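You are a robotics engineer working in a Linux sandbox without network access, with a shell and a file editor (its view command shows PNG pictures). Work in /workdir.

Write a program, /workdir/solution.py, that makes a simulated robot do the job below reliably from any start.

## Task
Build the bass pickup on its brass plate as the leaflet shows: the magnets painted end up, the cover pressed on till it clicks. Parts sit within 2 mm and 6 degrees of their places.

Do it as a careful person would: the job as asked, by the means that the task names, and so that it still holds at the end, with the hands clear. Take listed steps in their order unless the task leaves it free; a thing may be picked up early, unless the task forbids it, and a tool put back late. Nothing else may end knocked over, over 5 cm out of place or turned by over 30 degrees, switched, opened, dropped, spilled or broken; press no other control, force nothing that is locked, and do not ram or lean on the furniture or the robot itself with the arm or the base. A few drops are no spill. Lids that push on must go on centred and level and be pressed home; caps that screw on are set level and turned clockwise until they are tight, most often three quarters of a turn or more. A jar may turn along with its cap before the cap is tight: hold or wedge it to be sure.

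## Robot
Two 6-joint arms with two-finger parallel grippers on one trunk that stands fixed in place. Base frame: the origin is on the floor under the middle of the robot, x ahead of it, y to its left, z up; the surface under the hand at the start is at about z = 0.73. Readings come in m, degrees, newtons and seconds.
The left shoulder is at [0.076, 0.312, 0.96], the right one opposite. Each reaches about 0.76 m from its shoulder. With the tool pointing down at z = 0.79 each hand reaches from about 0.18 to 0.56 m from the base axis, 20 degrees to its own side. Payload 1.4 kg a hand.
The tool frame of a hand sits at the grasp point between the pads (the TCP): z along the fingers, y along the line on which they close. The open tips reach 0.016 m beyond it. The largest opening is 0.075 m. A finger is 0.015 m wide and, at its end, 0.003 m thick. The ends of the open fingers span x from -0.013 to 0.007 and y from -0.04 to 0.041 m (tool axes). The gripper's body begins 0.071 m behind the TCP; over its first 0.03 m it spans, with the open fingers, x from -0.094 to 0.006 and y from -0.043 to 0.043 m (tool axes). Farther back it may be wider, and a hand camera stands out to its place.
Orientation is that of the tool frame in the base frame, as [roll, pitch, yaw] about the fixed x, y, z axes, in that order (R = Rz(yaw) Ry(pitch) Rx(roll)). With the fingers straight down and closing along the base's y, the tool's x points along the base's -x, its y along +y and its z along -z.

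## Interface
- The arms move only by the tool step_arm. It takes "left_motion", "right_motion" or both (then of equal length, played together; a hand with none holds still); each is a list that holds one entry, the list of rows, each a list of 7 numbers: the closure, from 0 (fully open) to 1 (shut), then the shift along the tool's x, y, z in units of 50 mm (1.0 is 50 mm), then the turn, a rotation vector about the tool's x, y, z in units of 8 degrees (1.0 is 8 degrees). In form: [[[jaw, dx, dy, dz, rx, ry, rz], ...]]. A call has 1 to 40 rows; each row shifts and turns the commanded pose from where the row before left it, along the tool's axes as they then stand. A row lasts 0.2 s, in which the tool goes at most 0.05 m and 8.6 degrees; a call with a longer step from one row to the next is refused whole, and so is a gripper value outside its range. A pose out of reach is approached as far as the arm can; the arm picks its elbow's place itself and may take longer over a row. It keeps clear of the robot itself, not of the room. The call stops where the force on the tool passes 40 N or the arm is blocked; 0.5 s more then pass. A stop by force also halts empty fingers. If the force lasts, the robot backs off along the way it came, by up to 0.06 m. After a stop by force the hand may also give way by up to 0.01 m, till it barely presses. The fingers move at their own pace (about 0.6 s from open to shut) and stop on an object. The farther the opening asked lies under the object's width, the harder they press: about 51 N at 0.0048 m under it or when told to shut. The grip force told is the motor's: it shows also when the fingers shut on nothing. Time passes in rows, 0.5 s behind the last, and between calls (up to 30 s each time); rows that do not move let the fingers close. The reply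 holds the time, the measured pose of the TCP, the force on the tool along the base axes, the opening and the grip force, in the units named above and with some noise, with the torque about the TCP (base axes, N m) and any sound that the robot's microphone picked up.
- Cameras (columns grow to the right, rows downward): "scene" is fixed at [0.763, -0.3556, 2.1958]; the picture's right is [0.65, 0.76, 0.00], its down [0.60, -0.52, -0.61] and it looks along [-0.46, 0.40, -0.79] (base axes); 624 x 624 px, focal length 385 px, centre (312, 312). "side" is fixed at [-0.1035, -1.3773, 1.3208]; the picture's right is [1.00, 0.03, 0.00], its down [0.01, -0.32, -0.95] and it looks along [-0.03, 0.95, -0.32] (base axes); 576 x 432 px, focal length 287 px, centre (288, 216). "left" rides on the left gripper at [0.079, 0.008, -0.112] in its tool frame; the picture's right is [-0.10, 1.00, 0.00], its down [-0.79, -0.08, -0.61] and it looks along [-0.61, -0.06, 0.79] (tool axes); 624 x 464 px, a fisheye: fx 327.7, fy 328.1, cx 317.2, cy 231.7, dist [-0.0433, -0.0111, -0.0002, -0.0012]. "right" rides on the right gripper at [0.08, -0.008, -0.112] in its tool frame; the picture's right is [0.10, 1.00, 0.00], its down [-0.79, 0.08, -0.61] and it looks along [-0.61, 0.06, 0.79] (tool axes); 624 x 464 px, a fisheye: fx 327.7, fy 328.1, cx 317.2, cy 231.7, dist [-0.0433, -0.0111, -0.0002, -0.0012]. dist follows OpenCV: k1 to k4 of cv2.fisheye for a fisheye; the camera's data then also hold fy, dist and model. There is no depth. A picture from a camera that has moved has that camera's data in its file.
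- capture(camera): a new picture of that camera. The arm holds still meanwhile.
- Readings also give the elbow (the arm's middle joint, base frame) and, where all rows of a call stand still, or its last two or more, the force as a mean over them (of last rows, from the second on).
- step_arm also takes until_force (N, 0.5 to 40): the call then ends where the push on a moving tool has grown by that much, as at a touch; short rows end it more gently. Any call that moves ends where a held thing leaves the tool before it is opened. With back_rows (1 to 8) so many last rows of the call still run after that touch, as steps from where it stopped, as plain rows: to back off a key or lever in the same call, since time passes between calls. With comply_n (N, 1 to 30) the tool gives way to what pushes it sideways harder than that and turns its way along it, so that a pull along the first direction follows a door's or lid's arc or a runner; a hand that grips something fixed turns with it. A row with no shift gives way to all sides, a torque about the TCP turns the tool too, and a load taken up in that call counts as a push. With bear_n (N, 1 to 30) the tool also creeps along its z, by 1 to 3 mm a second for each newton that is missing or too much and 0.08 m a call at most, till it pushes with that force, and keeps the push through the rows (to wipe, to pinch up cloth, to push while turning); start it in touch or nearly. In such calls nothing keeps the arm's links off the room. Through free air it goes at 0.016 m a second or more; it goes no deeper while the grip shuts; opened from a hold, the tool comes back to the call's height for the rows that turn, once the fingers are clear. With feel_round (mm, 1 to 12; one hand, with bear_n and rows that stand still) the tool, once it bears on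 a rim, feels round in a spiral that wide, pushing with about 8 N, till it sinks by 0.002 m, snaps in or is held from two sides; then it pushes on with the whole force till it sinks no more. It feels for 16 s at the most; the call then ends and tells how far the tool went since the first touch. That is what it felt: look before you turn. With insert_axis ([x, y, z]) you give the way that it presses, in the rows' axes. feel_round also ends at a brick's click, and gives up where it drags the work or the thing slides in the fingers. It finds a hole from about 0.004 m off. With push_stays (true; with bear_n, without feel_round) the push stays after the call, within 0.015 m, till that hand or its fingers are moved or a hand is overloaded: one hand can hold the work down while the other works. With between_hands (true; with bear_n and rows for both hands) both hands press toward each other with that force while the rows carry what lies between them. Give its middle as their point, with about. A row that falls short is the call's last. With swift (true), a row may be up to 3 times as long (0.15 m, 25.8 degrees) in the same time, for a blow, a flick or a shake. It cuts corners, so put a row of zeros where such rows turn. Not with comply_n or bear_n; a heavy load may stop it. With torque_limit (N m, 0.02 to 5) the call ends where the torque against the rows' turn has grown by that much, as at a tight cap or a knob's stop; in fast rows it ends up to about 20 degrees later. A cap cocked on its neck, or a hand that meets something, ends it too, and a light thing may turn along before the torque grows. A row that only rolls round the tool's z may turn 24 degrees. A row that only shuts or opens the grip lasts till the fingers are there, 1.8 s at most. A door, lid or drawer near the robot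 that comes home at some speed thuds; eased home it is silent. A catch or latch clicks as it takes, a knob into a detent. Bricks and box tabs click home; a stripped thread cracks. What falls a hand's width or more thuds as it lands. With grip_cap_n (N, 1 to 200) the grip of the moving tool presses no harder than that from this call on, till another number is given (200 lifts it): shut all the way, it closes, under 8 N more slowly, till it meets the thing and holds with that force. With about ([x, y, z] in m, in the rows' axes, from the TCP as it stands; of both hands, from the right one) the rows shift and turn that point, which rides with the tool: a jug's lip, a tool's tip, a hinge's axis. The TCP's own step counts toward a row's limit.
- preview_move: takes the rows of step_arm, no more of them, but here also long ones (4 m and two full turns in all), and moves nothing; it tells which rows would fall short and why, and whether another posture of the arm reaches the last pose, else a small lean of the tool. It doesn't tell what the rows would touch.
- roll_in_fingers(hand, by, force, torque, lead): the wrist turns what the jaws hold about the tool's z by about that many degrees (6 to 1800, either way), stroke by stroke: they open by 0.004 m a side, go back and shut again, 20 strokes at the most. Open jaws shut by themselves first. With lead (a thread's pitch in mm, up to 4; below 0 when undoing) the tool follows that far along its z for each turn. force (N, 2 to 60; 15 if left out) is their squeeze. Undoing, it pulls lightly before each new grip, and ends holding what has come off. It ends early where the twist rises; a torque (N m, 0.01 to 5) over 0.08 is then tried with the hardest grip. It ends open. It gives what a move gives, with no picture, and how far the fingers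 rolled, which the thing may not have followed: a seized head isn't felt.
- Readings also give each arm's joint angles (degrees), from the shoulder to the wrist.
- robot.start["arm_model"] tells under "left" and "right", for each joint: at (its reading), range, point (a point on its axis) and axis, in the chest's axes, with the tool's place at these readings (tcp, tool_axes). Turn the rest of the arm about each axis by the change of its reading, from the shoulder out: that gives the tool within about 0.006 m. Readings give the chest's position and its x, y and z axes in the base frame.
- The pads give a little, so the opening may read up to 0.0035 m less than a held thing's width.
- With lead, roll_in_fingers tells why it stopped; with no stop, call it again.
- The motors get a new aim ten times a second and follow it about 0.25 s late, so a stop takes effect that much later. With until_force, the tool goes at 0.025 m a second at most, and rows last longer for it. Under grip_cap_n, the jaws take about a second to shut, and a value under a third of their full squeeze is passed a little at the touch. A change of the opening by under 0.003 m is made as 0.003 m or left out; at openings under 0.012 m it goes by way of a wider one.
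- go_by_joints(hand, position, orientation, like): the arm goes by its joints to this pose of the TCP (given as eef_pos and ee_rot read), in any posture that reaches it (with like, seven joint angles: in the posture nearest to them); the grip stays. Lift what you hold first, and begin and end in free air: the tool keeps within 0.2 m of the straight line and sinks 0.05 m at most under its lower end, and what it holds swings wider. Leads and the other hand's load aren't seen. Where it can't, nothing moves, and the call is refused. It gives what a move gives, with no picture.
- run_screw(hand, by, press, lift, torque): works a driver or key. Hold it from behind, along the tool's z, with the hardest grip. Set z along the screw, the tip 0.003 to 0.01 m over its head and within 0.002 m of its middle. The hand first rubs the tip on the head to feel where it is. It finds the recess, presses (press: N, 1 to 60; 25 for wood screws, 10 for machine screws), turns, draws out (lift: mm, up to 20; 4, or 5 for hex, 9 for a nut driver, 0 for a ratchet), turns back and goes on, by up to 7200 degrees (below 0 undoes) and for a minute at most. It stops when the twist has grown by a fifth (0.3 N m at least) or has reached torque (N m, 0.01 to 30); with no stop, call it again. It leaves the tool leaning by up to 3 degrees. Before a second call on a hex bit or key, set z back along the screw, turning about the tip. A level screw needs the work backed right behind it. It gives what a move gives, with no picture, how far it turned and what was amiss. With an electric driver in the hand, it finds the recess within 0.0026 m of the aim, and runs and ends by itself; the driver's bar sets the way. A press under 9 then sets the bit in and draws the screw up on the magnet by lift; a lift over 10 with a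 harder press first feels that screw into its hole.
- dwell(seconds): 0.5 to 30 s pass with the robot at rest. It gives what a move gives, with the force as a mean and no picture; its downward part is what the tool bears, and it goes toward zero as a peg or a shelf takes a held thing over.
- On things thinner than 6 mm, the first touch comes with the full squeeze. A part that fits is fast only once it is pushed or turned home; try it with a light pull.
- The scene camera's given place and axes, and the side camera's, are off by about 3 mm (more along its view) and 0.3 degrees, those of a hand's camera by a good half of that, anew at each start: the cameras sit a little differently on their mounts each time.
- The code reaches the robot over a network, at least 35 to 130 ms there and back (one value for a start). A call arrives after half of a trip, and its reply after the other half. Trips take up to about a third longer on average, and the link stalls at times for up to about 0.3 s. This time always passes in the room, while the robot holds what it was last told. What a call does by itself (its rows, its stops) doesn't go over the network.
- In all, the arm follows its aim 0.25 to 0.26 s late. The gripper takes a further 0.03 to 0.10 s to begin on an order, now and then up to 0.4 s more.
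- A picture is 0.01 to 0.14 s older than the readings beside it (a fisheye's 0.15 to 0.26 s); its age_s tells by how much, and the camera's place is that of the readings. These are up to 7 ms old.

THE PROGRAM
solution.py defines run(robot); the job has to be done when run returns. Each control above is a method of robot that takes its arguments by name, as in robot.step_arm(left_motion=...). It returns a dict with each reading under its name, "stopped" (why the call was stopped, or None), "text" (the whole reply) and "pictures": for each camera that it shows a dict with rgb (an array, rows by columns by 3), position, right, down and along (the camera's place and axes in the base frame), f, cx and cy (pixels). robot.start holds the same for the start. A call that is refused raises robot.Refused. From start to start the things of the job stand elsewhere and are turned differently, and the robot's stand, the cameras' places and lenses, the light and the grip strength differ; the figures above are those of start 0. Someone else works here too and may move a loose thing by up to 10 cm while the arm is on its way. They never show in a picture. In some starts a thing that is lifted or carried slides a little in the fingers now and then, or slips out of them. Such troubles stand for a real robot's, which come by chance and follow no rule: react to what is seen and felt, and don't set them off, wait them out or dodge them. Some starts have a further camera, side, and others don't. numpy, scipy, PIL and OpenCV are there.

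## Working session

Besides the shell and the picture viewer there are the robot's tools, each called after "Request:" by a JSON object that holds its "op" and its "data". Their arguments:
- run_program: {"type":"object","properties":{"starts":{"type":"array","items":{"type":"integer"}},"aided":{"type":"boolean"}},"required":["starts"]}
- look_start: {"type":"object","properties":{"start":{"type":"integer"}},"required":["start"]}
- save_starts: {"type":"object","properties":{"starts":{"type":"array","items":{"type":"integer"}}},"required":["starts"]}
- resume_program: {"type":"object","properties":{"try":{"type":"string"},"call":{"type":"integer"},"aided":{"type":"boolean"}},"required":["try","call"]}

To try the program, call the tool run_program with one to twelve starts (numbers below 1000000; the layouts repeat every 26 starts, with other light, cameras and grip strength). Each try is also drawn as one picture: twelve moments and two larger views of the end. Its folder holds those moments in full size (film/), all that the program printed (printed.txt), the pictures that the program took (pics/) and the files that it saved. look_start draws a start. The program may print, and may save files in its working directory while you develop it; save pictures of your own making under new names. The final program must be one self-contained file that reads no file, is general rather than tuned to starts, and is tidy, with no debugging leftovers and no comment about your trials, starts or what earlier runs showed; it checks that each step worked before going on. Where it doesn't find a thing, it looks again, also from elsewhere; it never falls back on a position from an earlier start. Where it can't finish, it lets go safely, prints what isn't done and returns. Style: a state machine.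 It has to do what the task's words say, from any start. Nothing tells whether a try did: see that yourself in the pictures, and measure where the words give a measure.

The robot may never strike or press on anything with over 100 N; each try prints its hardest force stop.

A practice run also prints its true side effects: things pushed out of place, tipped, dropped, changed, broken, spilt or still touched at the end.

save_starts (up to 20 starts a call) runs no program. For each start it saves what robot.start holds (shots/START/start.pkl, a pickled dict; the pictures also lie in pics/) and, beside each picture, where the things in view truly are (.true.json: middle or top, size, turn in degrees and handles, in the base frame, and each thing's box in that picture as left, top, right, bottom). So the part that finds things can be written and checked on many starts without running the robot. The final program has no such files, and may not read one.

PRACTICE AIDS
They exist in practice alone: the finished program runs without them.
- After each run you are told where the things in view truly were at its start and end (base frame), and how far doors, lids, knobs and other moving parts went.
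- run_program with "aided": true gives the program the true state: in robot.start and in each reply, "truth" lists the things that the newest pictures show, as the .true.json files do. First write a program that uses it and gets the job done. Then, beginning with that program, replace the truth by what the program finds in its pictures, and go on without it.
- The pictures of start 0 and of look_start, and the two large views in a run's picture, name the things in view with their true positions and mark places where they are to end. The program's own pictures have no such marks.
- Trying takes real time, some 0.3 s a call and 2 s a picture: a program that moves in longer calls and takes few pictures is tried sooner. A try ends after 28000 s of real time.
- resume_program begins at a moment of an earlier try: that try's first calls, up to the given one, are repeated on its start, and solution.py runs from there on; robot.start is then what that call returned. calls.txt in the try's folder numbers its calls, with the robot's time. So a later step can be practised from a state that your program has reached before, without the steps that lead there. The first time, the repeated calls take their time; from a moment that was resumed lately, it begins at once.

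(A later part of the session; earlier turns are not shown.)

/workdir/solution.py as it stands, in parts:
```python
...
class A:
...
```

View /workdir/pics/a.png

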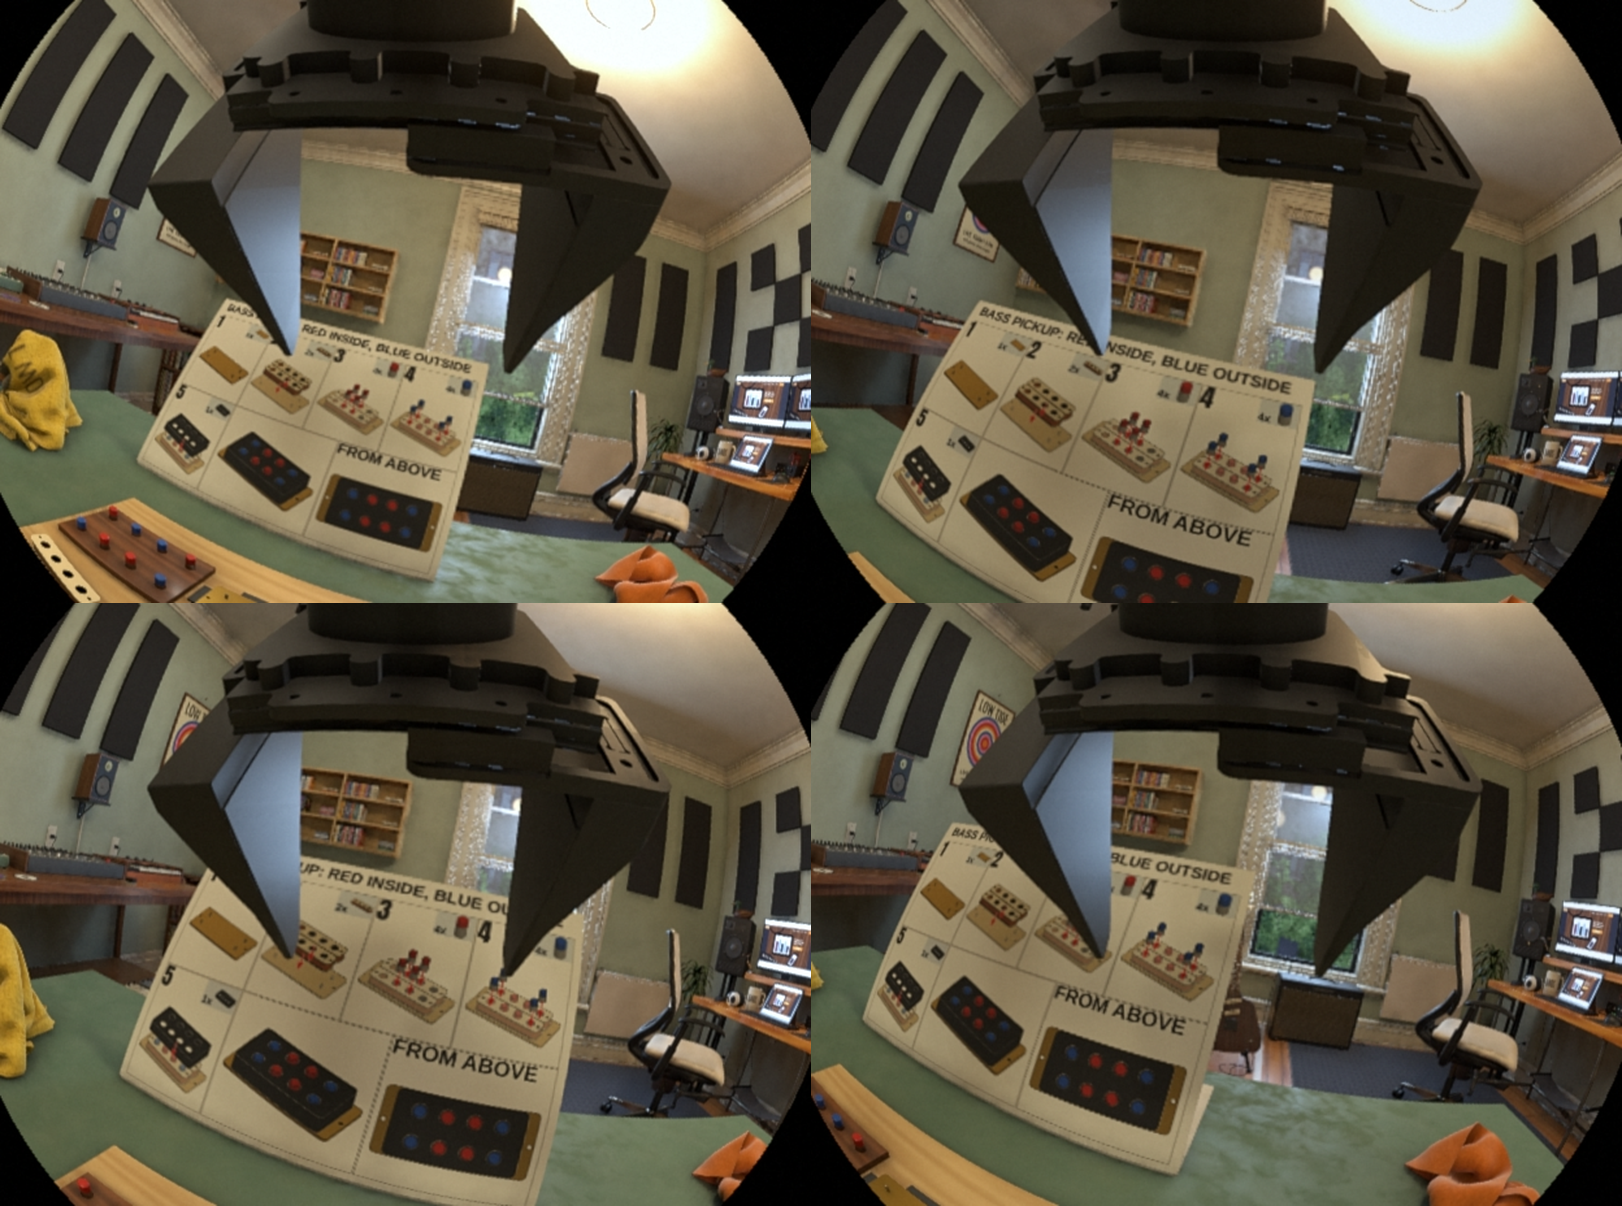

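View /workdir/pics/b.png

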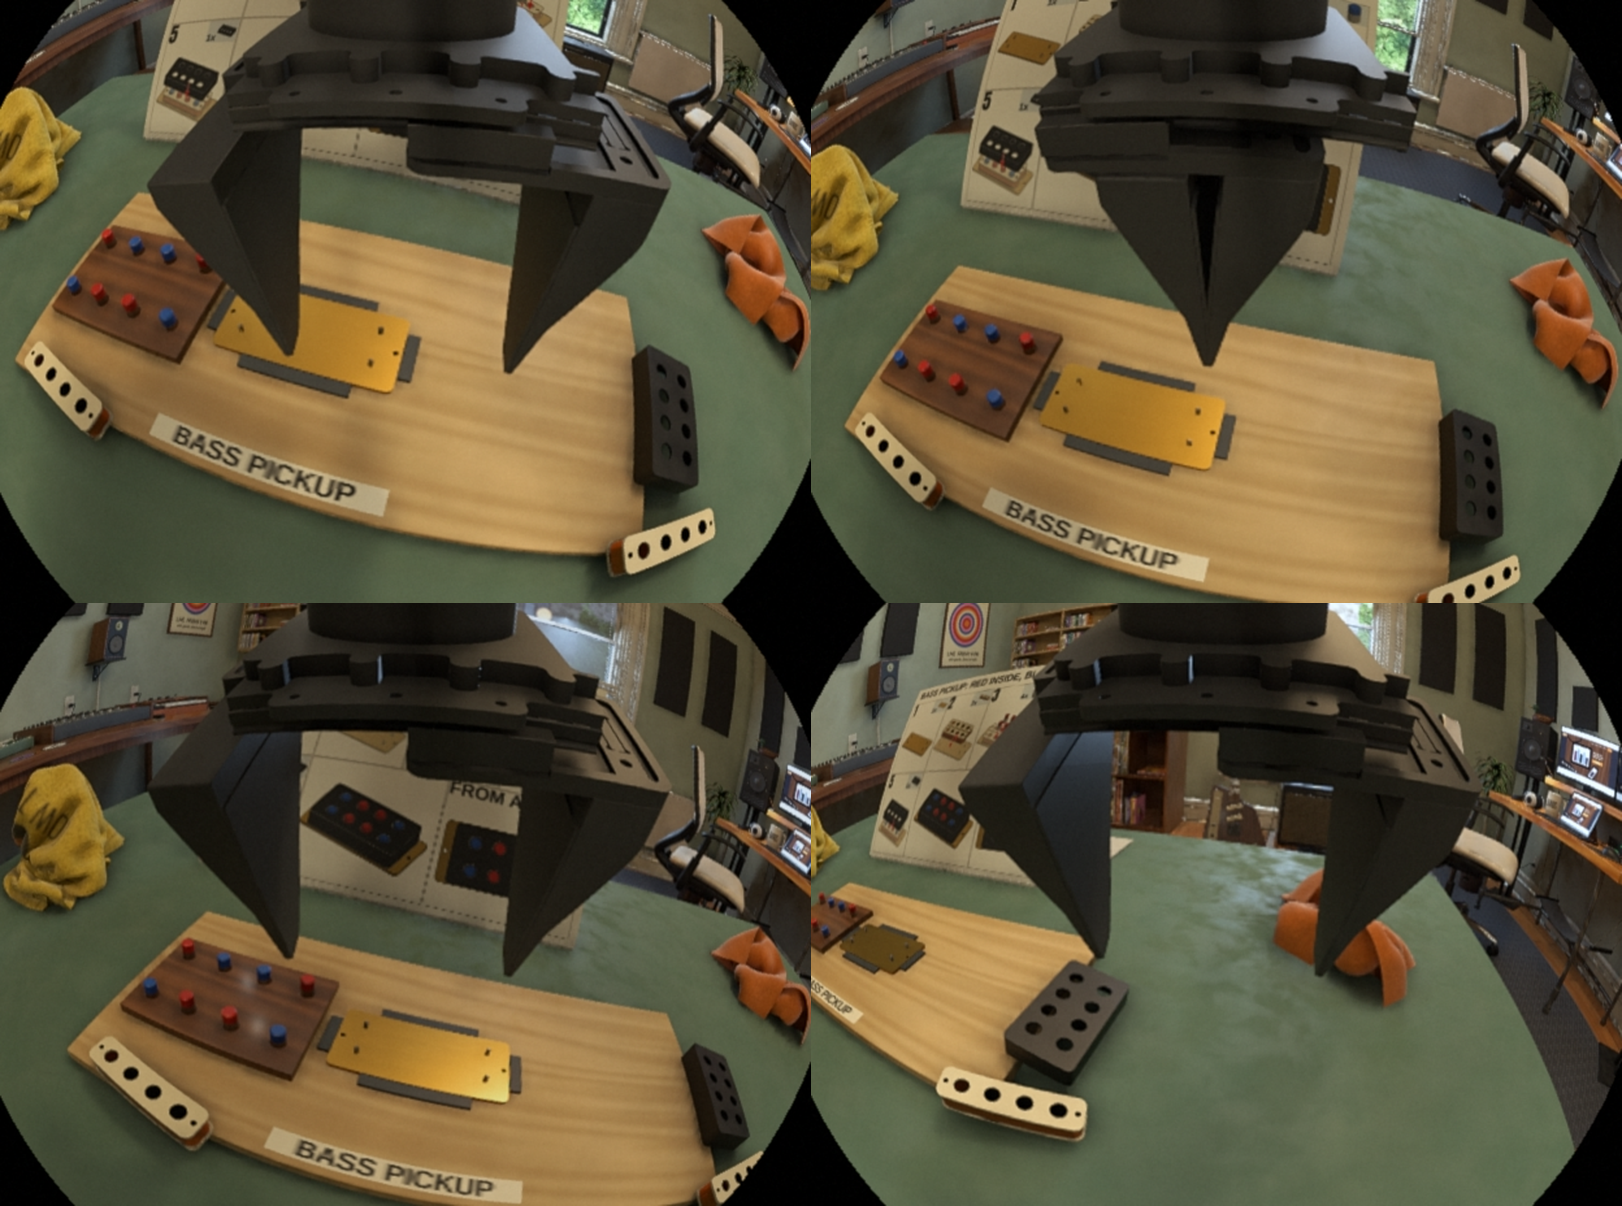

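```bash
cd /workdir; cat > dev/kin.py <<'E'
import numpy as np, pickle
from scipy.spatial.transform import Rotation as Rot
def rot(axis,a):
    x,y,z=axis;K=np.array([[0,-z,y],[z,0,-x],[-y,x,0.]])
    return np.eye(3)+np.sin(a)*K+(1-np.cos(a))*K@K
class Kin:
    def __init__(s,start,h):
        m=start['arm_model'][h]; idx=[0,1,3,4,5,6]
        s.at=np.radians(m['at'])[idx]; s.rng=np.radians(m['range'])[idx]
        s.pt=np.array(m['point'])[idx]+start['chest position']; s.ax=np.array(m['axis'])[idx]; s.ax/=np.linalg.norm(s.ax,axis=1)[:,None]
        s.tcp=np.array(m['tcp'])+start['chest position']; s.R=np.array(m['tool_axes']).T
        s.h=h
    def fk(s,q,jac=False):
        R=np.eye(3);t=np.zeros(3);P=[];A=[]
        for i in range(6):
            P.append(R@s.pt[i]+t);A.append(R@s.ax[i])
            Ri=rot(s.ax[i],q[i]-s.at[i]); t=R@(s.pt[i]-Ri@s.pt[i])+t; R=R@Ri
        p=R@s.tcp+t
        if jac:
            P=np.array(P);A=np.array(A)
            return p,R@s.R,np.vstack([np.cross(A,p-P).T,A.T])
        return p,R@s.R
    def ik(s,p,R,q0=None):
        if q0 is None:
            az=np.arctan2(p[1]-s.pt[0][1],p[0]-s.pt[0][0]); sg=s.ax[0][2]
            yaw=np.arctan2(-R[1,0],-R[0,0])
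            q=np.array([az*sg,.8,1.2,1.0,np.pi/2,sg*((az-yaw+np.pi)%(2*np.pi)-np.pi)])
        else: q=q0.copy()
        for it in range(60):
            pp,RR,J=s.fk(q,True)
            e=np.r_[p-pp,0.2*Rot.from_matrix(R@RR.T).as_rotvec()]; J[3:]*=0.2
            if np.linalg.norm(e)<1e-5: break
            d=J.T@np.linalg.solve(J@J.T+1e-5*np.eye(6),e); d*=min(1,0.3/np.abs(d).max())
            q=np.clip(q+d,s.rng[:,0],s.rng[:,1])
        return q,np.linalg.norm(e)
def tool(yaw=0,pitch=0,roll=0):
    return rot([0,0,1],np.radians(yaw))@rot([1,0,0],np.radians(roll))@rot([0,1,0],np.radians(-pitch))@np.diag([-1.,1,-1])
if __name__=='__main__':
    st=pickle.load(open('shots/0/start.pkl','rb'))
    K={h:Kin(st,h) for h in ('left','right')}
    np.set_printoptions(precision=0,suppress=True,linewidth=150)
    k=K['right']
    for x in (0.511,0.561):
      for y in (-0.1,-0.05,0,0.05):
        print('target',x,y)
        for yaw in (-90,90):
            for pitch in (-30,-25,-20,-15,-10,-5,0,10,20,30,40,50):
                q,e=k.ik(np.array([x,y,0.76]),tool(yaw,pitch))
                if e<1e-4 and (yaw==-90 and pitch<=0 or yaw==90 and pitch%20==0): print('   ',yaw,pitch,np.degrees(q))
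E
python3 dev/kin.py
```

```text
target 0.511 -0.1
    -90 -30 [ 10.  58.  81.  36.  60. 101.]
    -90 -25 [ 11.  57.  80.  38.  66. 102.]
    -90 -20 [ 13.  57.  78.  41.  71. 104.]
    -90 -15 [ 14.  56.  76.  43.  75. 105.]
    -90 -10 [ 16.  57.  74.  46.  80. 106.]
    -90 -5 [ 17.  57.  71.  50.  85. 108.]
    -90 0 [ 19.  58.  68.  53.  90. 109.]
    90 0 [ 28.  69.  47.  64.  90. -62.]
    90 20 [ 22.  58.  68.  46.  72. -66.]
    90 40 [ 16.  54.  80.  33.  52. -70.]
target 0.511 -0.05
    -90 -30 [ 16.  59.  78.  34.  61. 108.]
    -90 -25 [ 17.  59.  76.  37.  66. 109.]
    -90 -20 [ 19.  59.  74.  41.  71. 110.]
    -90 -15 [ 20.  59.  71.  45.  76. 111.]
    -90 -10 [ 22.  60.  67.  49.  81. 112.]
    -90 -5 [ 23.  61.  63.  53.  85. 113.]
    -90 0 [ 25.  63.  58.  58.  90. 115.]
    90 20 [ 27.  63.  58.  49.  72. -61.]
    90 40 [ 21.  57.  75.  31.  53. -63.]
target 0.511 0
    -90 -30 [ 22.  62.  73.  33.  62. 115.]
    -90 -25 [ 23.  62.  70.  38.  67. 115.]
    -90 -20 [ 24.  63.  66.  43.  72. 115.]
    -90 -15 [ 25.  64.  62.  48.  76. 116.]
    -90 -10 [ 27.  65.  57.  53.  81. 117.]
    90 20 [ 32.  71.  42.  56.  73. -56.]
    90 40 [ 27.  60.  68.  31.  55. -57.]
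target 0.511 0.05
    90 40 [ 32.  66.  57.  33.  57. -51.]
target 0.561 -0.1
    -90 -30 [  9.  70.  57.  49.  60. 100.]
    -90 -25 [ 10.  69.  55.  51.  65. 101.]
    -90 -20 [ 11.  69.  53.  54.  70. 102.]
    -90 -15 [ 13.  69.  50.  57.  75. 103.]
    -90 -10 [ 14.  70.  47.  60.  80. 105.]
    -90 -5 [ 16.  72.  42.  64.  85. 106.]
    -90 0 [ 17.  74.  36.  69.  90. 107.]
    90 20 [ 20.  74.  36.  63.  71. -69.]
    90 40 [ 14.  66.  55.  47.  51. -72.]
target 0.561 -0.05
    -90 -30 [ 14.  72.  53.  48.  61. 107.]
    -90 -25 [ 16.  72.  50.  51.  66. 107.]
    -90 -20 [ 17.  73.  46.  55.  71. 108.]
    -90 -15 [ 18.  74.  41.  60.  76. 109.]
    -90 -10 [ 20.  77.  34.  66.  81. 110.]
    -90 -5 [ 21.  83.  21.  75.  85. 111.]
    90 40 [ 19.  70.  49.  46.  53. -65.]
target 0.561 0
    -90 -30 [ 20.  76.  44.  49.  62. 112.]
    -90 -25 [ 21.  77.  39.  54.  67. 113.]
    -90 -20 [ 22.  80.  31.  61.  72. 113.]
    90 40 [ 24.  76.  36.  49.  54. -59.]
target 0.561 0.05
    -90 -30 [ 25.  85.  26.  56.  63. 118.]
```

```bash
cd /workdir; cat > dev/base.py <<'E'

def pose(r,h):
    return np.array(r[h+'_eef_pos']), Rot.from_euler('xyz',r[h+'_ee_rot'],degrees=True).as_matrix()
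LOG=[]
class A:
    def __init__(s,robot,h):
        s.robot=robot;s.h=h;s.r=robot.start;s.p,s.R=pose(s.r,h);s.j=0;s.k=Kin(robot.start,h) if 'arm_model' in robot.start else None
    def go(s,p,R=None,j=None,v=0.03,still=0,**k):
        if j is not None: s.j=j
        if R is None: R=s.R
        p=np.array(p,float); rv=Rot.from_matrix(s.R.T@R).as_rotvec()
        q,e=s.k.ik(p,R)
        if e>1e-4: print('UNREACHABLE',p,e); return
        n=int(max(1,np.ceil(np.linalg.norm(p-s.p)/v),np.ceil(np.degrees(np.linalg.norm(rv))/7)))
        rows=[];Rc=s.R
        for i in range(n):
            rows.append([s.j,*(Rc.T@(p-s.p)/n/0.05),*(np.degrees(rv)/n/8)])
            Rc=Rc@Rot.from_rotvec(rv/n).as_matrix()
        rows+=[[s.j,0,0,0,0,0,0]]*still
        rows=[[float(x) for x in r] for r in rows]
        s.r=s.robot.step_arm(**{s.h+'_motion':[rows]},**k)
        s.p,s.R=p,R
        mp,mR=pose(s.r,s.h)
        print(s.h,'cmd',p.round(4),'err',((mp-p)*1000).round(1),np.degrees(Rot.from_matrix(mR@R.T).as_rotvec()).round(2),s.r['stopped'],s.r[s.h+'_force'],s.r['time'],s.r[s.h+'_joint angles'])
    def snap(s,tag=''):
        s.robot.dwell(seconds=0.5)
        r=s.robot.capture(camera=s.h); r['tag']=tag; LOG.append(r); print('snap',len(LOG)-1,tag); return r
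def save():
    pickle.dump(LOG,open('log.pkl','wb'))
E
cat > dev/e2.py <<'E'
def run(robot):
    a=A(robot,'right'); l=A(robot,'left')
    a.go([0.42,-0.15,0.88],tool(0,0)); a.snap()
    a.go([0.46,-0.10,0.82],tool(0,0)); a.snap()
    for d in [(0.5,0,0)]*6+[(-0.5,0,0)]*8+[(0,0.5,0)]*6+[(0,-0.5,0)]*8+[(0,0,-0.5)]*6+[(0,0,0.5)]*8+[(0,0,0)]*3:
        a.go(a.p+np.array(d)/1000)
    a.go([0.5,-0.10,0.82],tool(-90,-20)); a.snap()
    a.go([0.5,-0.13,0.775],tool(-90,-20)); a.snap('plate')
    a.go([0.5,-0.155,0.775],tool(-90,-20)); a.snap('plate')
    a.go([0.5,-0.14,0.77],tool(-90,10)); a.snap('plate')
    a.go([0.54,-0.10,0.775],tool(0,25)); a.snap('plate')
    a.go([0.5,-0.11,0.775],tool(0,0)); a.snap('plate')
    a.go([0.5,-0.02,0.79],tool(-80,-20)); a.snap('rack')
    a.go([0.52,0.0,0.79],tool(20,25)); a.snap('rack')
    a.go([0.5,-0.235,0.82],tool(-90,-20))
    a.go([0.51,-0.26,0.78],tool(-90,-20)); a.snap('coil')
    a.go([0.448,-0.26,0.78],tool(-90,-20)); a.snap('cover')
    a.go([0.49,-0.235,0.785],tool(0,25)); a.snap('cover')
    a.go([0.55,-0.235,0.785],tool(0,30)); a.snap('coil')
    a.go([0.62,-0.285,0.775],tool(20,35)); a.snap('coil2')
    a.go([0.45,-0.1,0.86],tool(0,0))
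    a.go([0.40,-0.03,0.86],tool(0,0),j=1)
    l.go([0.38,0.08,0.90],tool(-90,55)); l.snap('finger')
    l.go([0.38,0.02,0.89],tool(-90,70)); l.snap('finger')
    a.go([0.40,-0.03,0.86],tool(0,0),j=0,still=4); l.snap('finger')
    a.go([0.40,-0.06,0.86],tool(90,0),j=0.8,still=4); l.snap('finger');a.snap()
    save()
E
cat > dev/mk.sh <<'E'
#!/bin/bash
( sed '/^if __name__/,$d' dev/kin.py; cat dev/base.py $1 ) > solution.py
E
chmod +x dev/mk.sh; dev/mk.sh dev/e2.py
```

```text
(no output)
```

Request:
{"op": "run_program", "data": {"starts": [9], "aided": true}}

```text
start 9: the program ran to its end; ended at 108 s after 107 calls; force stops 0; side effects: none; picture: runs/005_start9/film.png
truly, at the start (base frame, m): wound coil middle [0.586, -0.285, 0.746], turned -61.0 degrees; wound coil middle [0.51, -0.235, 0.746], turned -95.0 degrees; blue pole magnet middle [0.524, 0.047, 0.748], turned -90.0 degrees; red pole magnet middle [0.524, 0.079, 0.749], turned -90.0 degrees; red pole magnet middle [0.476, 0.015, 0.749], turned -90.0 degrees; blue pole magnet middle [0.476, 0.079, 0.748], turned -90.0 degrees; red pole magnet middle [0.524, -0.017, 0.749], turned -90.0 degrees; red pole magnet middle [0.476, 0.047, 0.749], turned -90.0 degrees; blue pole magnet middle [0.476, -0.017, 0.748], turned -90.0 degrees; black pickup cover middle [0.448, -0.235, 0.747], turned -87.0 degrees; brass pickup plate middle [0.5, -0.1, 0.743], turned -90.0 degrees; pickup kit board middle [0.5, -0.1, 0.738], turned -90.0 degrees; yellow band t-shirt middle [0.605, 0.364, 0.765], its own corners (two of the hem, then the upper outer ends) [[0.6, 0.283, 0.732], [0.582, 0.359, 0.731], [0.703, 0.38, 0.731], [0.532, 0.303, 0.733]], the middle of its top edge [0.658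, 0.456, 0.732], 17% lying open
truly, at the end (base frame, m): wound coil middle [0.587, -0.286, 0.746], turned -61.0 degrees; wound coil middle [0.495, -0.233, 0.746], turned -111.0 degrees; blue pole magnet middle [0.524, 0.047, 0.748], turned -90.0 degrees; blue pole magnet middle [0.524, 0.015, 0.748], turned -90.0 degrees; red pole magnet middle [0.524, -0.017, 0.749], turned -90.0 degrees; blue pole magnet middle [0.476, -0.017, 0.748], turned -90.0 degrees; black pickup cover middle [0.445, -0.234, 0.747], turned -90.0 degrees; brass pickup plate middle [0.5, -0.1, 0.743], turned -90.0 degrees; pickup kit board middle [0.5, -0.1, 0.738], turned -90.0 degrees; pickup leaflet middle [0.783, -0.081, 0.863], turned -98.0 degrees
 1.0] 52.1 [17.9, 54.3, 0.0, 72.3, 56.3, 99.2, 108.4]
snap 5 plate
right cmd [ 0.54  -0.1    0.775] err [-1.  -2.2 -2.6] [-0.36  0.5  -0.27] None [-0.5, -0.4, -1.4] 56.5 [23.9, 54.2, 0.0, 74.0, 29.4, 100.1, 22.1]
snap 6 plate
right cmd [ 0.5   -0.11   0.775] err [3.7 3.5 5.2] [ 0.5  -1.5   0.21] None [0.3, -0.2, -0.8] 59.1 [21.7, 69.8, 0.0, 40.8, 67.9, 90.1, 21.5]
snap 7 plate
right cmd [ 0.5  -0.02  0.79] err [5.4 0.4 3.2] [ 0.15 -0.83  0.39] None [3.0, 0.8, 0.1] 63.3 [21.7, 60.9, 0.0, 61.4, 52.8, 70.6, 102.1]
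snap 8 rack
right cmd [0.52 0.   0.79] err [-0.5 -2.  -2.5] [-0.2   0.56 -0.3 ] None [4.7, 3.2, -1.7] 68.3 [33.7, 59.4, 0.0, 60.3, 36.5, 95.8, 12.8]
snap 9 rack
right cmd [ 0.5   -0.235  0.82 ] err [-0.3 -1.6 -2.8] [-0.4   0.09  0.43] None [4.7, -1.2, -1.4] 73.5 [-4.4, 47.6, 0.0, 80.7, 53.5, 70.5, 84.9]
right cmd [ 0.51 -0.26  0.78] err [-1.  -0.7  0.1] [-0.4  -0.09  0.17] None [-2.7, -0.4, 0.1] 74.5 [-7.4, 54.0, 0.0, 77.9, 50.7, 70.6, 82.0]
snap 10 coil
right cmd [ 0.448 -0.26   0.78 ] err [-0.3  0.8 -2.1] [0.  0.  0.2] None [2.7, -0.5, -0.5] 76.9 [-8.4, 43.2, 0.0, 99.8, 40.2, 70.3, 80.9]
snap 11 cover
right cmd [ 0.49  -0.235  0.785] err [-1.4  0.1 -1.5] [ 0.09  0.5  -0.16] None [2.1, 0.0, -0.4] 81.7 [9.2, 35.8, 0.0, 105.4, 14.6, 93.8, 8.6]
snap 12 cover
right cmd [ 0.55  -0.235  0.785] err [-0.1  2.7  1.2] [ 0.35 -0.2   0.1 ] None [-2.7, -0.6, 0.8] 84.1 [8.6, 43.1, 0.0, 93.6, 13.4, 94.0, 7.5]
snap 13 coil
right cmd [ 0.62  -0.285  0.775] err [ 0.2 -0.2  4.9] [-0.09 -0.46  0.03] None [-5.6, -0.4, 0.7] 86.4 [-0.6, 54.6, 0.0, 75.0, 16.6, 78.4, -17.2]
snap 14 coil2
right cmd [ 0.45 -0.1   0.86] err [ 1.  -1.6  4.3] [-0.2 -0.3  0.1] None [0.0, -0.1, -0.2] 90.0 [24.6, 51.3, 0.0, 57.0, 71.5, 90.3, 24.5]
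right cmd [ 0.4  -0.03  0.86] err [-1.2  1.  -0.5] [-0.4  0.2  0.3] None [-0.6, -0.6, -0.3] 91.2 [35.4, 49.5, 0.0, 61.5, 69.4, 90.3, 35.1]
left cmd [0.38 0.08 0.9 ] err [0.7 2.3 0.2] [0.2  0.06 0.32] None [2.9, -0.6, 0.9] 95.0 [18.5, 13.9, 0.0, 117.4, 24.1, 39.3, -59.4]
snap 15 finger
left cmd [0.38 0.02 0.89] err [ 0.7  2.2 -0.2] [ 0.4  -0.1   0.18] None [-0.3, 0.8, -0.1] 97.4 [23.2, 19.4, 0.0, 126.7, -13.0, 30.7, -38.9]
snap 16 finger
right cmd [ 0.4  -0.03  0.86] err [-0.7 -7.9  0.8] [-2.    0.3  -0.09] None [0.4, -1.4, 0.4] 100.6 [34.9, 49.2, 0.0, 61.7, 70.4, 91.5, 35.0]
snap 17 finger
right cmd [ 0.4  -0.06  0.86] err [27.5  1.9 -0.5] [ 1.92 -5.76 -3.6 ] None [6.5, -0.3, -3.0] 105.8 [38.5, 42.3, 0.0, 74.0, 58.0, 92.2, -48.0]
snap 18 finger
snap 19
```

```bash
cd /workdir; R=runs/005_start9; head -52 $R/printed.txt | cut -c1-150; ls $R/pics | grep png | tr '\n' ' '; cat > dev/ml.py <<'E'
import sys,pickle,numpy as np
from PIL import Image,ImageDraw
def show(log,idx,out,cols=2,scale=1.0,crop=None):
    ims=[]
    for i in idx:
        r=log[i]; p=list(r['pictures'].values())[0]
        m=Image.fromarray(p['rgb']).rotate(180)
        if crop: m=m.crop(crop)
        m=m.resize((int(m.width*scale),int(m.height*scale)),Image.LANCZOS); ImageDraw.Draw(m).text((4,4),str(i),fill='yellow'); ims.append(m)
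    w=max(m.width for m in ims);h=max(m.height for m in ims)
    c=Image.new('RGB',(w*cols,h*((len(ims)+cols-1)//cols)))
    for i,m in enumerate(ims): c.paste(m,((i%cols)*w,(i//cols)*h))
    c.save(out)
if __name__=='__main__':
    show(pickle.load(open(sys.argv[1]+'/log.pkl','rb')),[int(x) for x in sys.argv[5:]],sys.argv[2],int(sys.argv[3]),float(sys.argv[4]))
E
python3 dev/ml.py $R pics/a.png 3 0.9 3 4 5 6 7 8 9 10 11; python3 dev/ml.py $R pics/b.png 3 0.9 12 13 14 15 16 18
```

```text
right cmd [ 0.42 -0.15  0.88] err [ 2.  -0.7  2.4] [ 0.2 -0.3 -0.2] None [-3.6, -1.2, -0.3] 1.8 [20.2, 38.0, 0.0, 76.0, 65.6, 89.9, 20.4]
snap 0 
right cmd [ 0.46 -0.1   0.82] err [1.2 1.  0.9] [ 0.2 -0.3 -0.2] None [-1.2, -0.9, 0.1] 4.2 [24.2, 56.0, 0.0, 58.4, 65.3, 89.9, 24.4]
snap 1 
right cmd [ 0.4605 -0.1     0.82  ] err [2.5 1.6 2.6] [ 0.3 -0.4 -0.2] None [-1.4, -1.4, -0.6] 6.2 [24.2, 56.3, 0.0, 57.3, 65.9, 89.9, 24.4]
right cmd [ 0.461 -0.1    0.82 ] err [2.  1.7 2.6] [ 0.3 -0.4 -0.2] None [-1.0, -1.0, -0.8] 7.0 [24.2, 56.3, 0.0, 57.3, 65.9, 89.9, 24.4]
right cmd [ 0.4615 -0.1     0.82  ] err [1.8 1.3 2.6] [ 0.3 -0.4 -0.2] None [-1.0, -1.1, 0.6] 7.8 [24.2, 56.3, 0.0, 57.3, 65.9, 89.9, 24.4]
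right cmd [ 0.462 -0.1    0.82 ] err [1.3 1.3 2.6] [ 0.3 -0.4 -0.2] None [-0.1, -0.1, 0.8] 8.6 [24.2, 56.3, 0.0, 57.3, 65.9, 89.9, 24.4]
right cmd [ 0.4625 -0.1     0.82  ] err [0.8 1.1 2.5] [ 0.3 -0.4 -0.2] None [-1.2, -0.6, 0.6] 9.4 [24.2, 56.3, 0.0, 57.3, 65.9, 89.9, 24.4]
right cmd [ 0.463 -0.1    0.82 ] err [0.6 0.9 2.5] [ 0.2 -0.3 -0.2] None [-2.3, -0.9, 0.5] 10.2 [24.1, 56.6, 0.0, 56.9, 66.1, 89.9, 24.4]
right cmd [ 0.4625 -0.1     0.82  ] err [1.  1.8 2.5] [ 0.3 -0.3 -0.2] None [-0.7, -0.2, 0.3] 11.1 [24.2, 56.6, 0.0, 56.9, 66.2, 89.9, 24.4]
right cmd [ 0.462 -0.1    0.82 ] err [-0.6  0.6  0. ] [ 0.1 -0.  -0.2] None [3.5, 1.6, 0.1] 11.9 [24.2, 56.6, 0.0, 57.4, 66.0, 89.9, 24.4]
right cmd [ 0.4615 -0.1     0.82  ] err [-0.3 -0.7 -0.5] [ 0.   0.2 -0.3] None [4.4, 2.5, -1.0] 12.7 [24.1, 56.6, 0.0, 57.6, 66.0, 89.9, 24.4]
right cmd [ 0.461 -0.1    0.82 ] err [-1.5 -0.3 -2. ] [-0.1  0.4 -0.2] None [2.1, 0.8, -0.5] 13.5 [24.2, 56.5, 0.0, 58.1, 65.7, 89.9, 24.4]
right cmd [ 0.4605 -0.1     0.82  ] err [-1.2 -0.6 -1.7] [-0.1  0.4 -0.2] None [1.0, 0.7, -0.7] 14.3 [24.2, 56.5, 0.0, 58.2, 65.7, 89.9, 24.4]
right cmd [ 0.46 -0.1   0.82] err [-0.6 -0.1 -1.4] [-0.1  0.3 -0.2] None [4.9, 1.4, -0.6] 15.1 [24.2, 56.4, 0.0, 58.3, 65.7, 89.9, 24.4]
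right cmd [ 0.4595 -0.1     0.82  ] err [-0.5 -0.2 -1.6] [-0.1  0.4 -0.2] None [1.0, 1.3, 0.9] 15.9 [24.2, 56.3, 0.0, 58.4, 65.6, 89.9, 24.4]
right cmd [ 0.459 -0.1    0.82 ] err [-1.  -0.4 -1.1] [-0.1  0.3 -0.2] None [2.2, 0.9, -0.5] 16.7 [24.2, 56.0, 0.0, 58.9, 65.4, 89.9, 24.4]
right cmd [ 0.459  -0.0995  0.82  ] err [-1.2 -0.5 -1.4] [-0.1  0.4 -0.2] None [1.4, 0.0, -0.4] 17.5 [24.3, 56.0, 0.0, 58.9, 65.4, 89.9, 24.5]
right cmd [ 0.459 -0.099  0.82 ] err [-0.1 -1.  -0.3] [ 0.   0.2 -0.2] None [-4.2, -1.5, 0.1] 18.3 [24.3, 56.0, 0.0, 58.7, 65.5, 89.9, 24.4]
right cmd [ 0.459  -0.0985  0.82  ] err [ 0.1 -1.3  0. ] [ 0.   0.1 -0.2] None [-0.7, -0.4, 0.1] 19.1 [24.3, 56.0, 0.0, 58.7, 65.5, 89.9, 24.4]
right cmd [ 0.459 -0.098  0.82 ] err [-0.1 -0.7 -0.4] [ 0.1  0.1 -0.2] None [-2.9, -0.9, -0.8] 19.9 [24.4, 56.0, 0.0, 58.7, 65.4, 89.9, 24.6]
right cmd [ 0.459  -0.0975  0.82  ] err [ 0.1 -1.3 -0.3] [ 0.1 -0.  -0.2] None [0.8, -0.5, 0.3] 20.7 [24.4, 56.0, 0.0, 58.7, 65.4, 89.9, 24.6]
right cmd [ 0.459 -0.097  0.82 ] err [ 0.1 -1.8 -0.3] [ 0.1 -0.  -0.2] None [-0.2, -1.5, 0.1] 21.5 [24.4, 56.0, 0.0, 58.7, 65.4, 89.9, 24.6]
right cmd [ 0.459  -0.0975  0.82  ] err [ 0.1 -1.3 -0.2] [ 0.1 -0.  -0.2] None [-1.0, 0.1, 0.1] 22.3 [24.4, 56.0, 0.0, 58.7, 65.4, 89.9, 24.6]
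right cmd [ 0.459 -0.098  0.82 ] err [ 0.1 -0.8 -0.2] [ 0.1 -0.  -0.2] None [0.6, -0.4, -1.4] 23.1 [24.4, 56.0, 0.0, 58.7, 65.4, 89.9, 24.6]
right cmd [ 0.459  -0.0985  0.82  ] err [ 0.4 -0.3 -0.4] [ 0.1 -0.  -0.2] None [1.0, 0.4, 0.8] 24.1 [24.4, 56.0, 0.0, 58.7, 65.3, 89.9, 24.6]
right cmd [ 0.459 -0.099  0.82 ] err [ 0.4  0.2 -0.4] [ 0.1 -0.  -0.2] None [-0.2, 0.5, -0.1] 24.9 [24.4, 56.0, 0.0, 58.7, 65.3, 89.9, 24.6]
right cmd [ 0.459  -0.0995  0.82  ] err [ 0.4  0.7 -0.4] [ 0.1 -0.  -0.2] None [0.4, 0.8, 0.3] 25.7 [24.4, 56.0, 0.0, 58.7, 65.3, 89.9, 24.6]
right cmd [ 0.459 -0.1    0.82 ] err [ 0.3  0.8 -0.1] [ 0.1 -0.  -0.2] None [1.4, 0.2, 0.4] 26.5 [24.3, 56.0, 0.0, 58.7, 65.3, 89.9, 24.5]
right cmd [ 0.459  -0.1005  0.82  ] err [ 0.4  1.  -0.1] [ 0.1 -0.  -0.2] None [0.1, 1.2, 0.2] 27.3 [24.3, 56.0, 0.0, 58.7, 65.3, 89.9, 24.5]
right cmd [ 0.459 -0.101  0.82 ] err [ 0.2  0.6 -1.4] [ 0.   0.1 -0.3] None [0.5, -0.1, -0.5] 28.1 [24.2, 56.0, 0.0, 59.0, 65.2, 89.9, 24.5]
right cmd [ 0.459  -0.101   0.8195] err [ 0.2  0.6 -0.9] [ 0.   0.1 -0.3] None [1.0, 0.9, -0.3] 28.9 [24.2, 56.0, 0.0, 59.0, 65.2, 89.9, 24.5]
right cmd [ 0.459 -0.101  0.819] err [-0.3  1.1 -0.9] [ 0.   0.2 -0.2] None [1.1, 1.2, -0.2] 29.7 [24.3, 56.0, 0.0, 59.0, 65.1, 89.9, 24.5]
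right cmd [ 0.459  -0.101   0.8185] err [-0.2  0.6 -0.7] [ 0.   0.2 -0.2] None [1.1, 0.3, -0.4] 30.5 [24.2, 56.0, 0.0, 59.1, 65.1, 89.9, 24.5]
right cmd [ 0.459 -0.101  0.818] err [-1.3  0.  -1.3] [-0.1  0.3 -0.2] None [1.2, 0.4, -0.2] 31.3 [24.2, 55.9, 0.0, 59.5, 64.9, 89.9, 24.5]
right cmd [ 0.459  -0.101   0.8175] err [-1.5  0.4 -1.6] [ 0.   0.3 -0.2] None [0.8, 0.4, -0.9] 32.1 [24.3, 56.0, 0.0, 59.7, 64.7, 89.9, 24.5]
right cmd [ 0.459 -0.101  0.817] err [-1.5  0.4 -1.1] [ 0.   0.3 -0.2] None [0.9, 0.4, 0.1] 32.9 [24.3, 56.0, 0.0, 59.7, 64.7, 89.9, 24.5]
right cmd [ 0.459  -0.101   0.8175] err [-1.5  0.4 -1.6] [ 0.   0.3 -0.2] None [1.0, 0.4, -0.2] 33.7 [24.3, 56.0, 0.0, 59.7, 64.7, 89.9, 24.5]
right cmd [ 0.459 -0.101  0.818] err [-0.7  0.9 -1.1] [ 0.   0.2 -0.2] None [-0.4, -1.0, -0.6] 34.5 [24.3, 55.9, 0.0, 59.4, 64.8, 89.9, 24.5]
right cmd [ 0.459  -0.101   0.8185] err [-0.6  1.  -1.4] [ 0.   0.1 -0.2] None [-0.7, 0.0, -0.9] 35.3 [24.3, 55.9, 0.0, 59.4, 64.8, 89.9, 24.5]
right cmd [ 0.459 -0.101  0.819] err [-0.5  1.3 -0.3] [ 0.   0.1 -0.2] None [-0.3, -0.6, 0.0] 36.2 [24.3, 55.9, 0.0, 59.1, 65.1, 89.9, 24.5]
right cmd [ 0.459  -0.101   0.8195] err [-0.6  1.6 -0.7] [ 0.   0.1 -0.2] None [1.4, 2.0, -0.4] 37.0 [24.3, 55.9, 0.0, 59.1, 65.1, 89.9, 24.5]
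right cmd [ 0.459 -0.101  0.82 ] err [-0.6  0.9 -1.1] [ 0.   0.2 -0.2] None [-1.2, -0.6, -0.6] 37.8 [24.3, 55.9, 0.0, 59.1, 65.2, 89.9, 24.5]
right cmd [ 0.459  -0.101   0.8205] err [-0.6  0.7 -1.2] [ 0.   0.1 -0.2] None [-0.1, -0.1, -0.5] 38.6 [24.2, 55.9, 0.0, 59.1, 65.2, 89.9, 24.5]
right cmd [ 0.459 -0.101  0.821] err [-0.9  0.5 -1.2] [ 0.   0.2 -0.3] None [-1.3, -1.2, -0.5] 39.4 [24.2, 55.8, 0.0, 59.0, 65.4, 89.9, 24.5]
right cmd [ 0.459 -0.101  0.821] err [-0.8  0.5 -1.2] [ 0.   0.2 -0.3] None [-0.8, -0.2, -0.3] 40.2 [24.2, 55.8, 0.0, 59.0, 65.4, 89.9, 24.5]
right cmd [ 0.459 -0.101  0.821] err [-0.8  0.5 -1.2] [ 0.   0.2 -0.3] None [0.0, -1.1, -1.0] 41.0 [24.2, 55.8, 0.0, 59.0, 65.4, 89.9, 24.5]
right cmd [ 0.459 -0.101  0.821] err [-0.8  0.5 -1.2] [ 0.   0.2 -0.3] None [0.3, -0.5, -0.3] 41.8 [24.2, 55.8, 0.0, 59.0, 65.4, 89.9, 24.5]
right cmd [ 0.5  -0.1   0.82] err [-1.5  0.  -2.5] [-0.1   0.38  0.34] None [0.3, 0.0, -1.0] 45.2 [13.1, 48.1, 0.0, 80.0, 47.8, 70.5, 103.6]
snap 2 
right cmd [ 0.5   -0.13   0.775] err [0.2 0.8 2.6] [-0.1  -0.28 -0.  ] None [1.0, 0.9, -0.7] 47.4 [9.4, 51.4, 0.0, 83.9, 41.1, 70.4, 99.9]
000_left.png 000_right.png 000_scene.png 000_side.png 003_right.png 007_right.png 062_right.png 065_right.png 069_right.png 072_right.png 076_right.png 079_right.png 083_right.png 087_right.png 092_right.png 095_right.png 099_right.png 102_right.png 106_right.png 112_left.png 115_left.png 119_left.png 123_left.png 125_right.png 
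```

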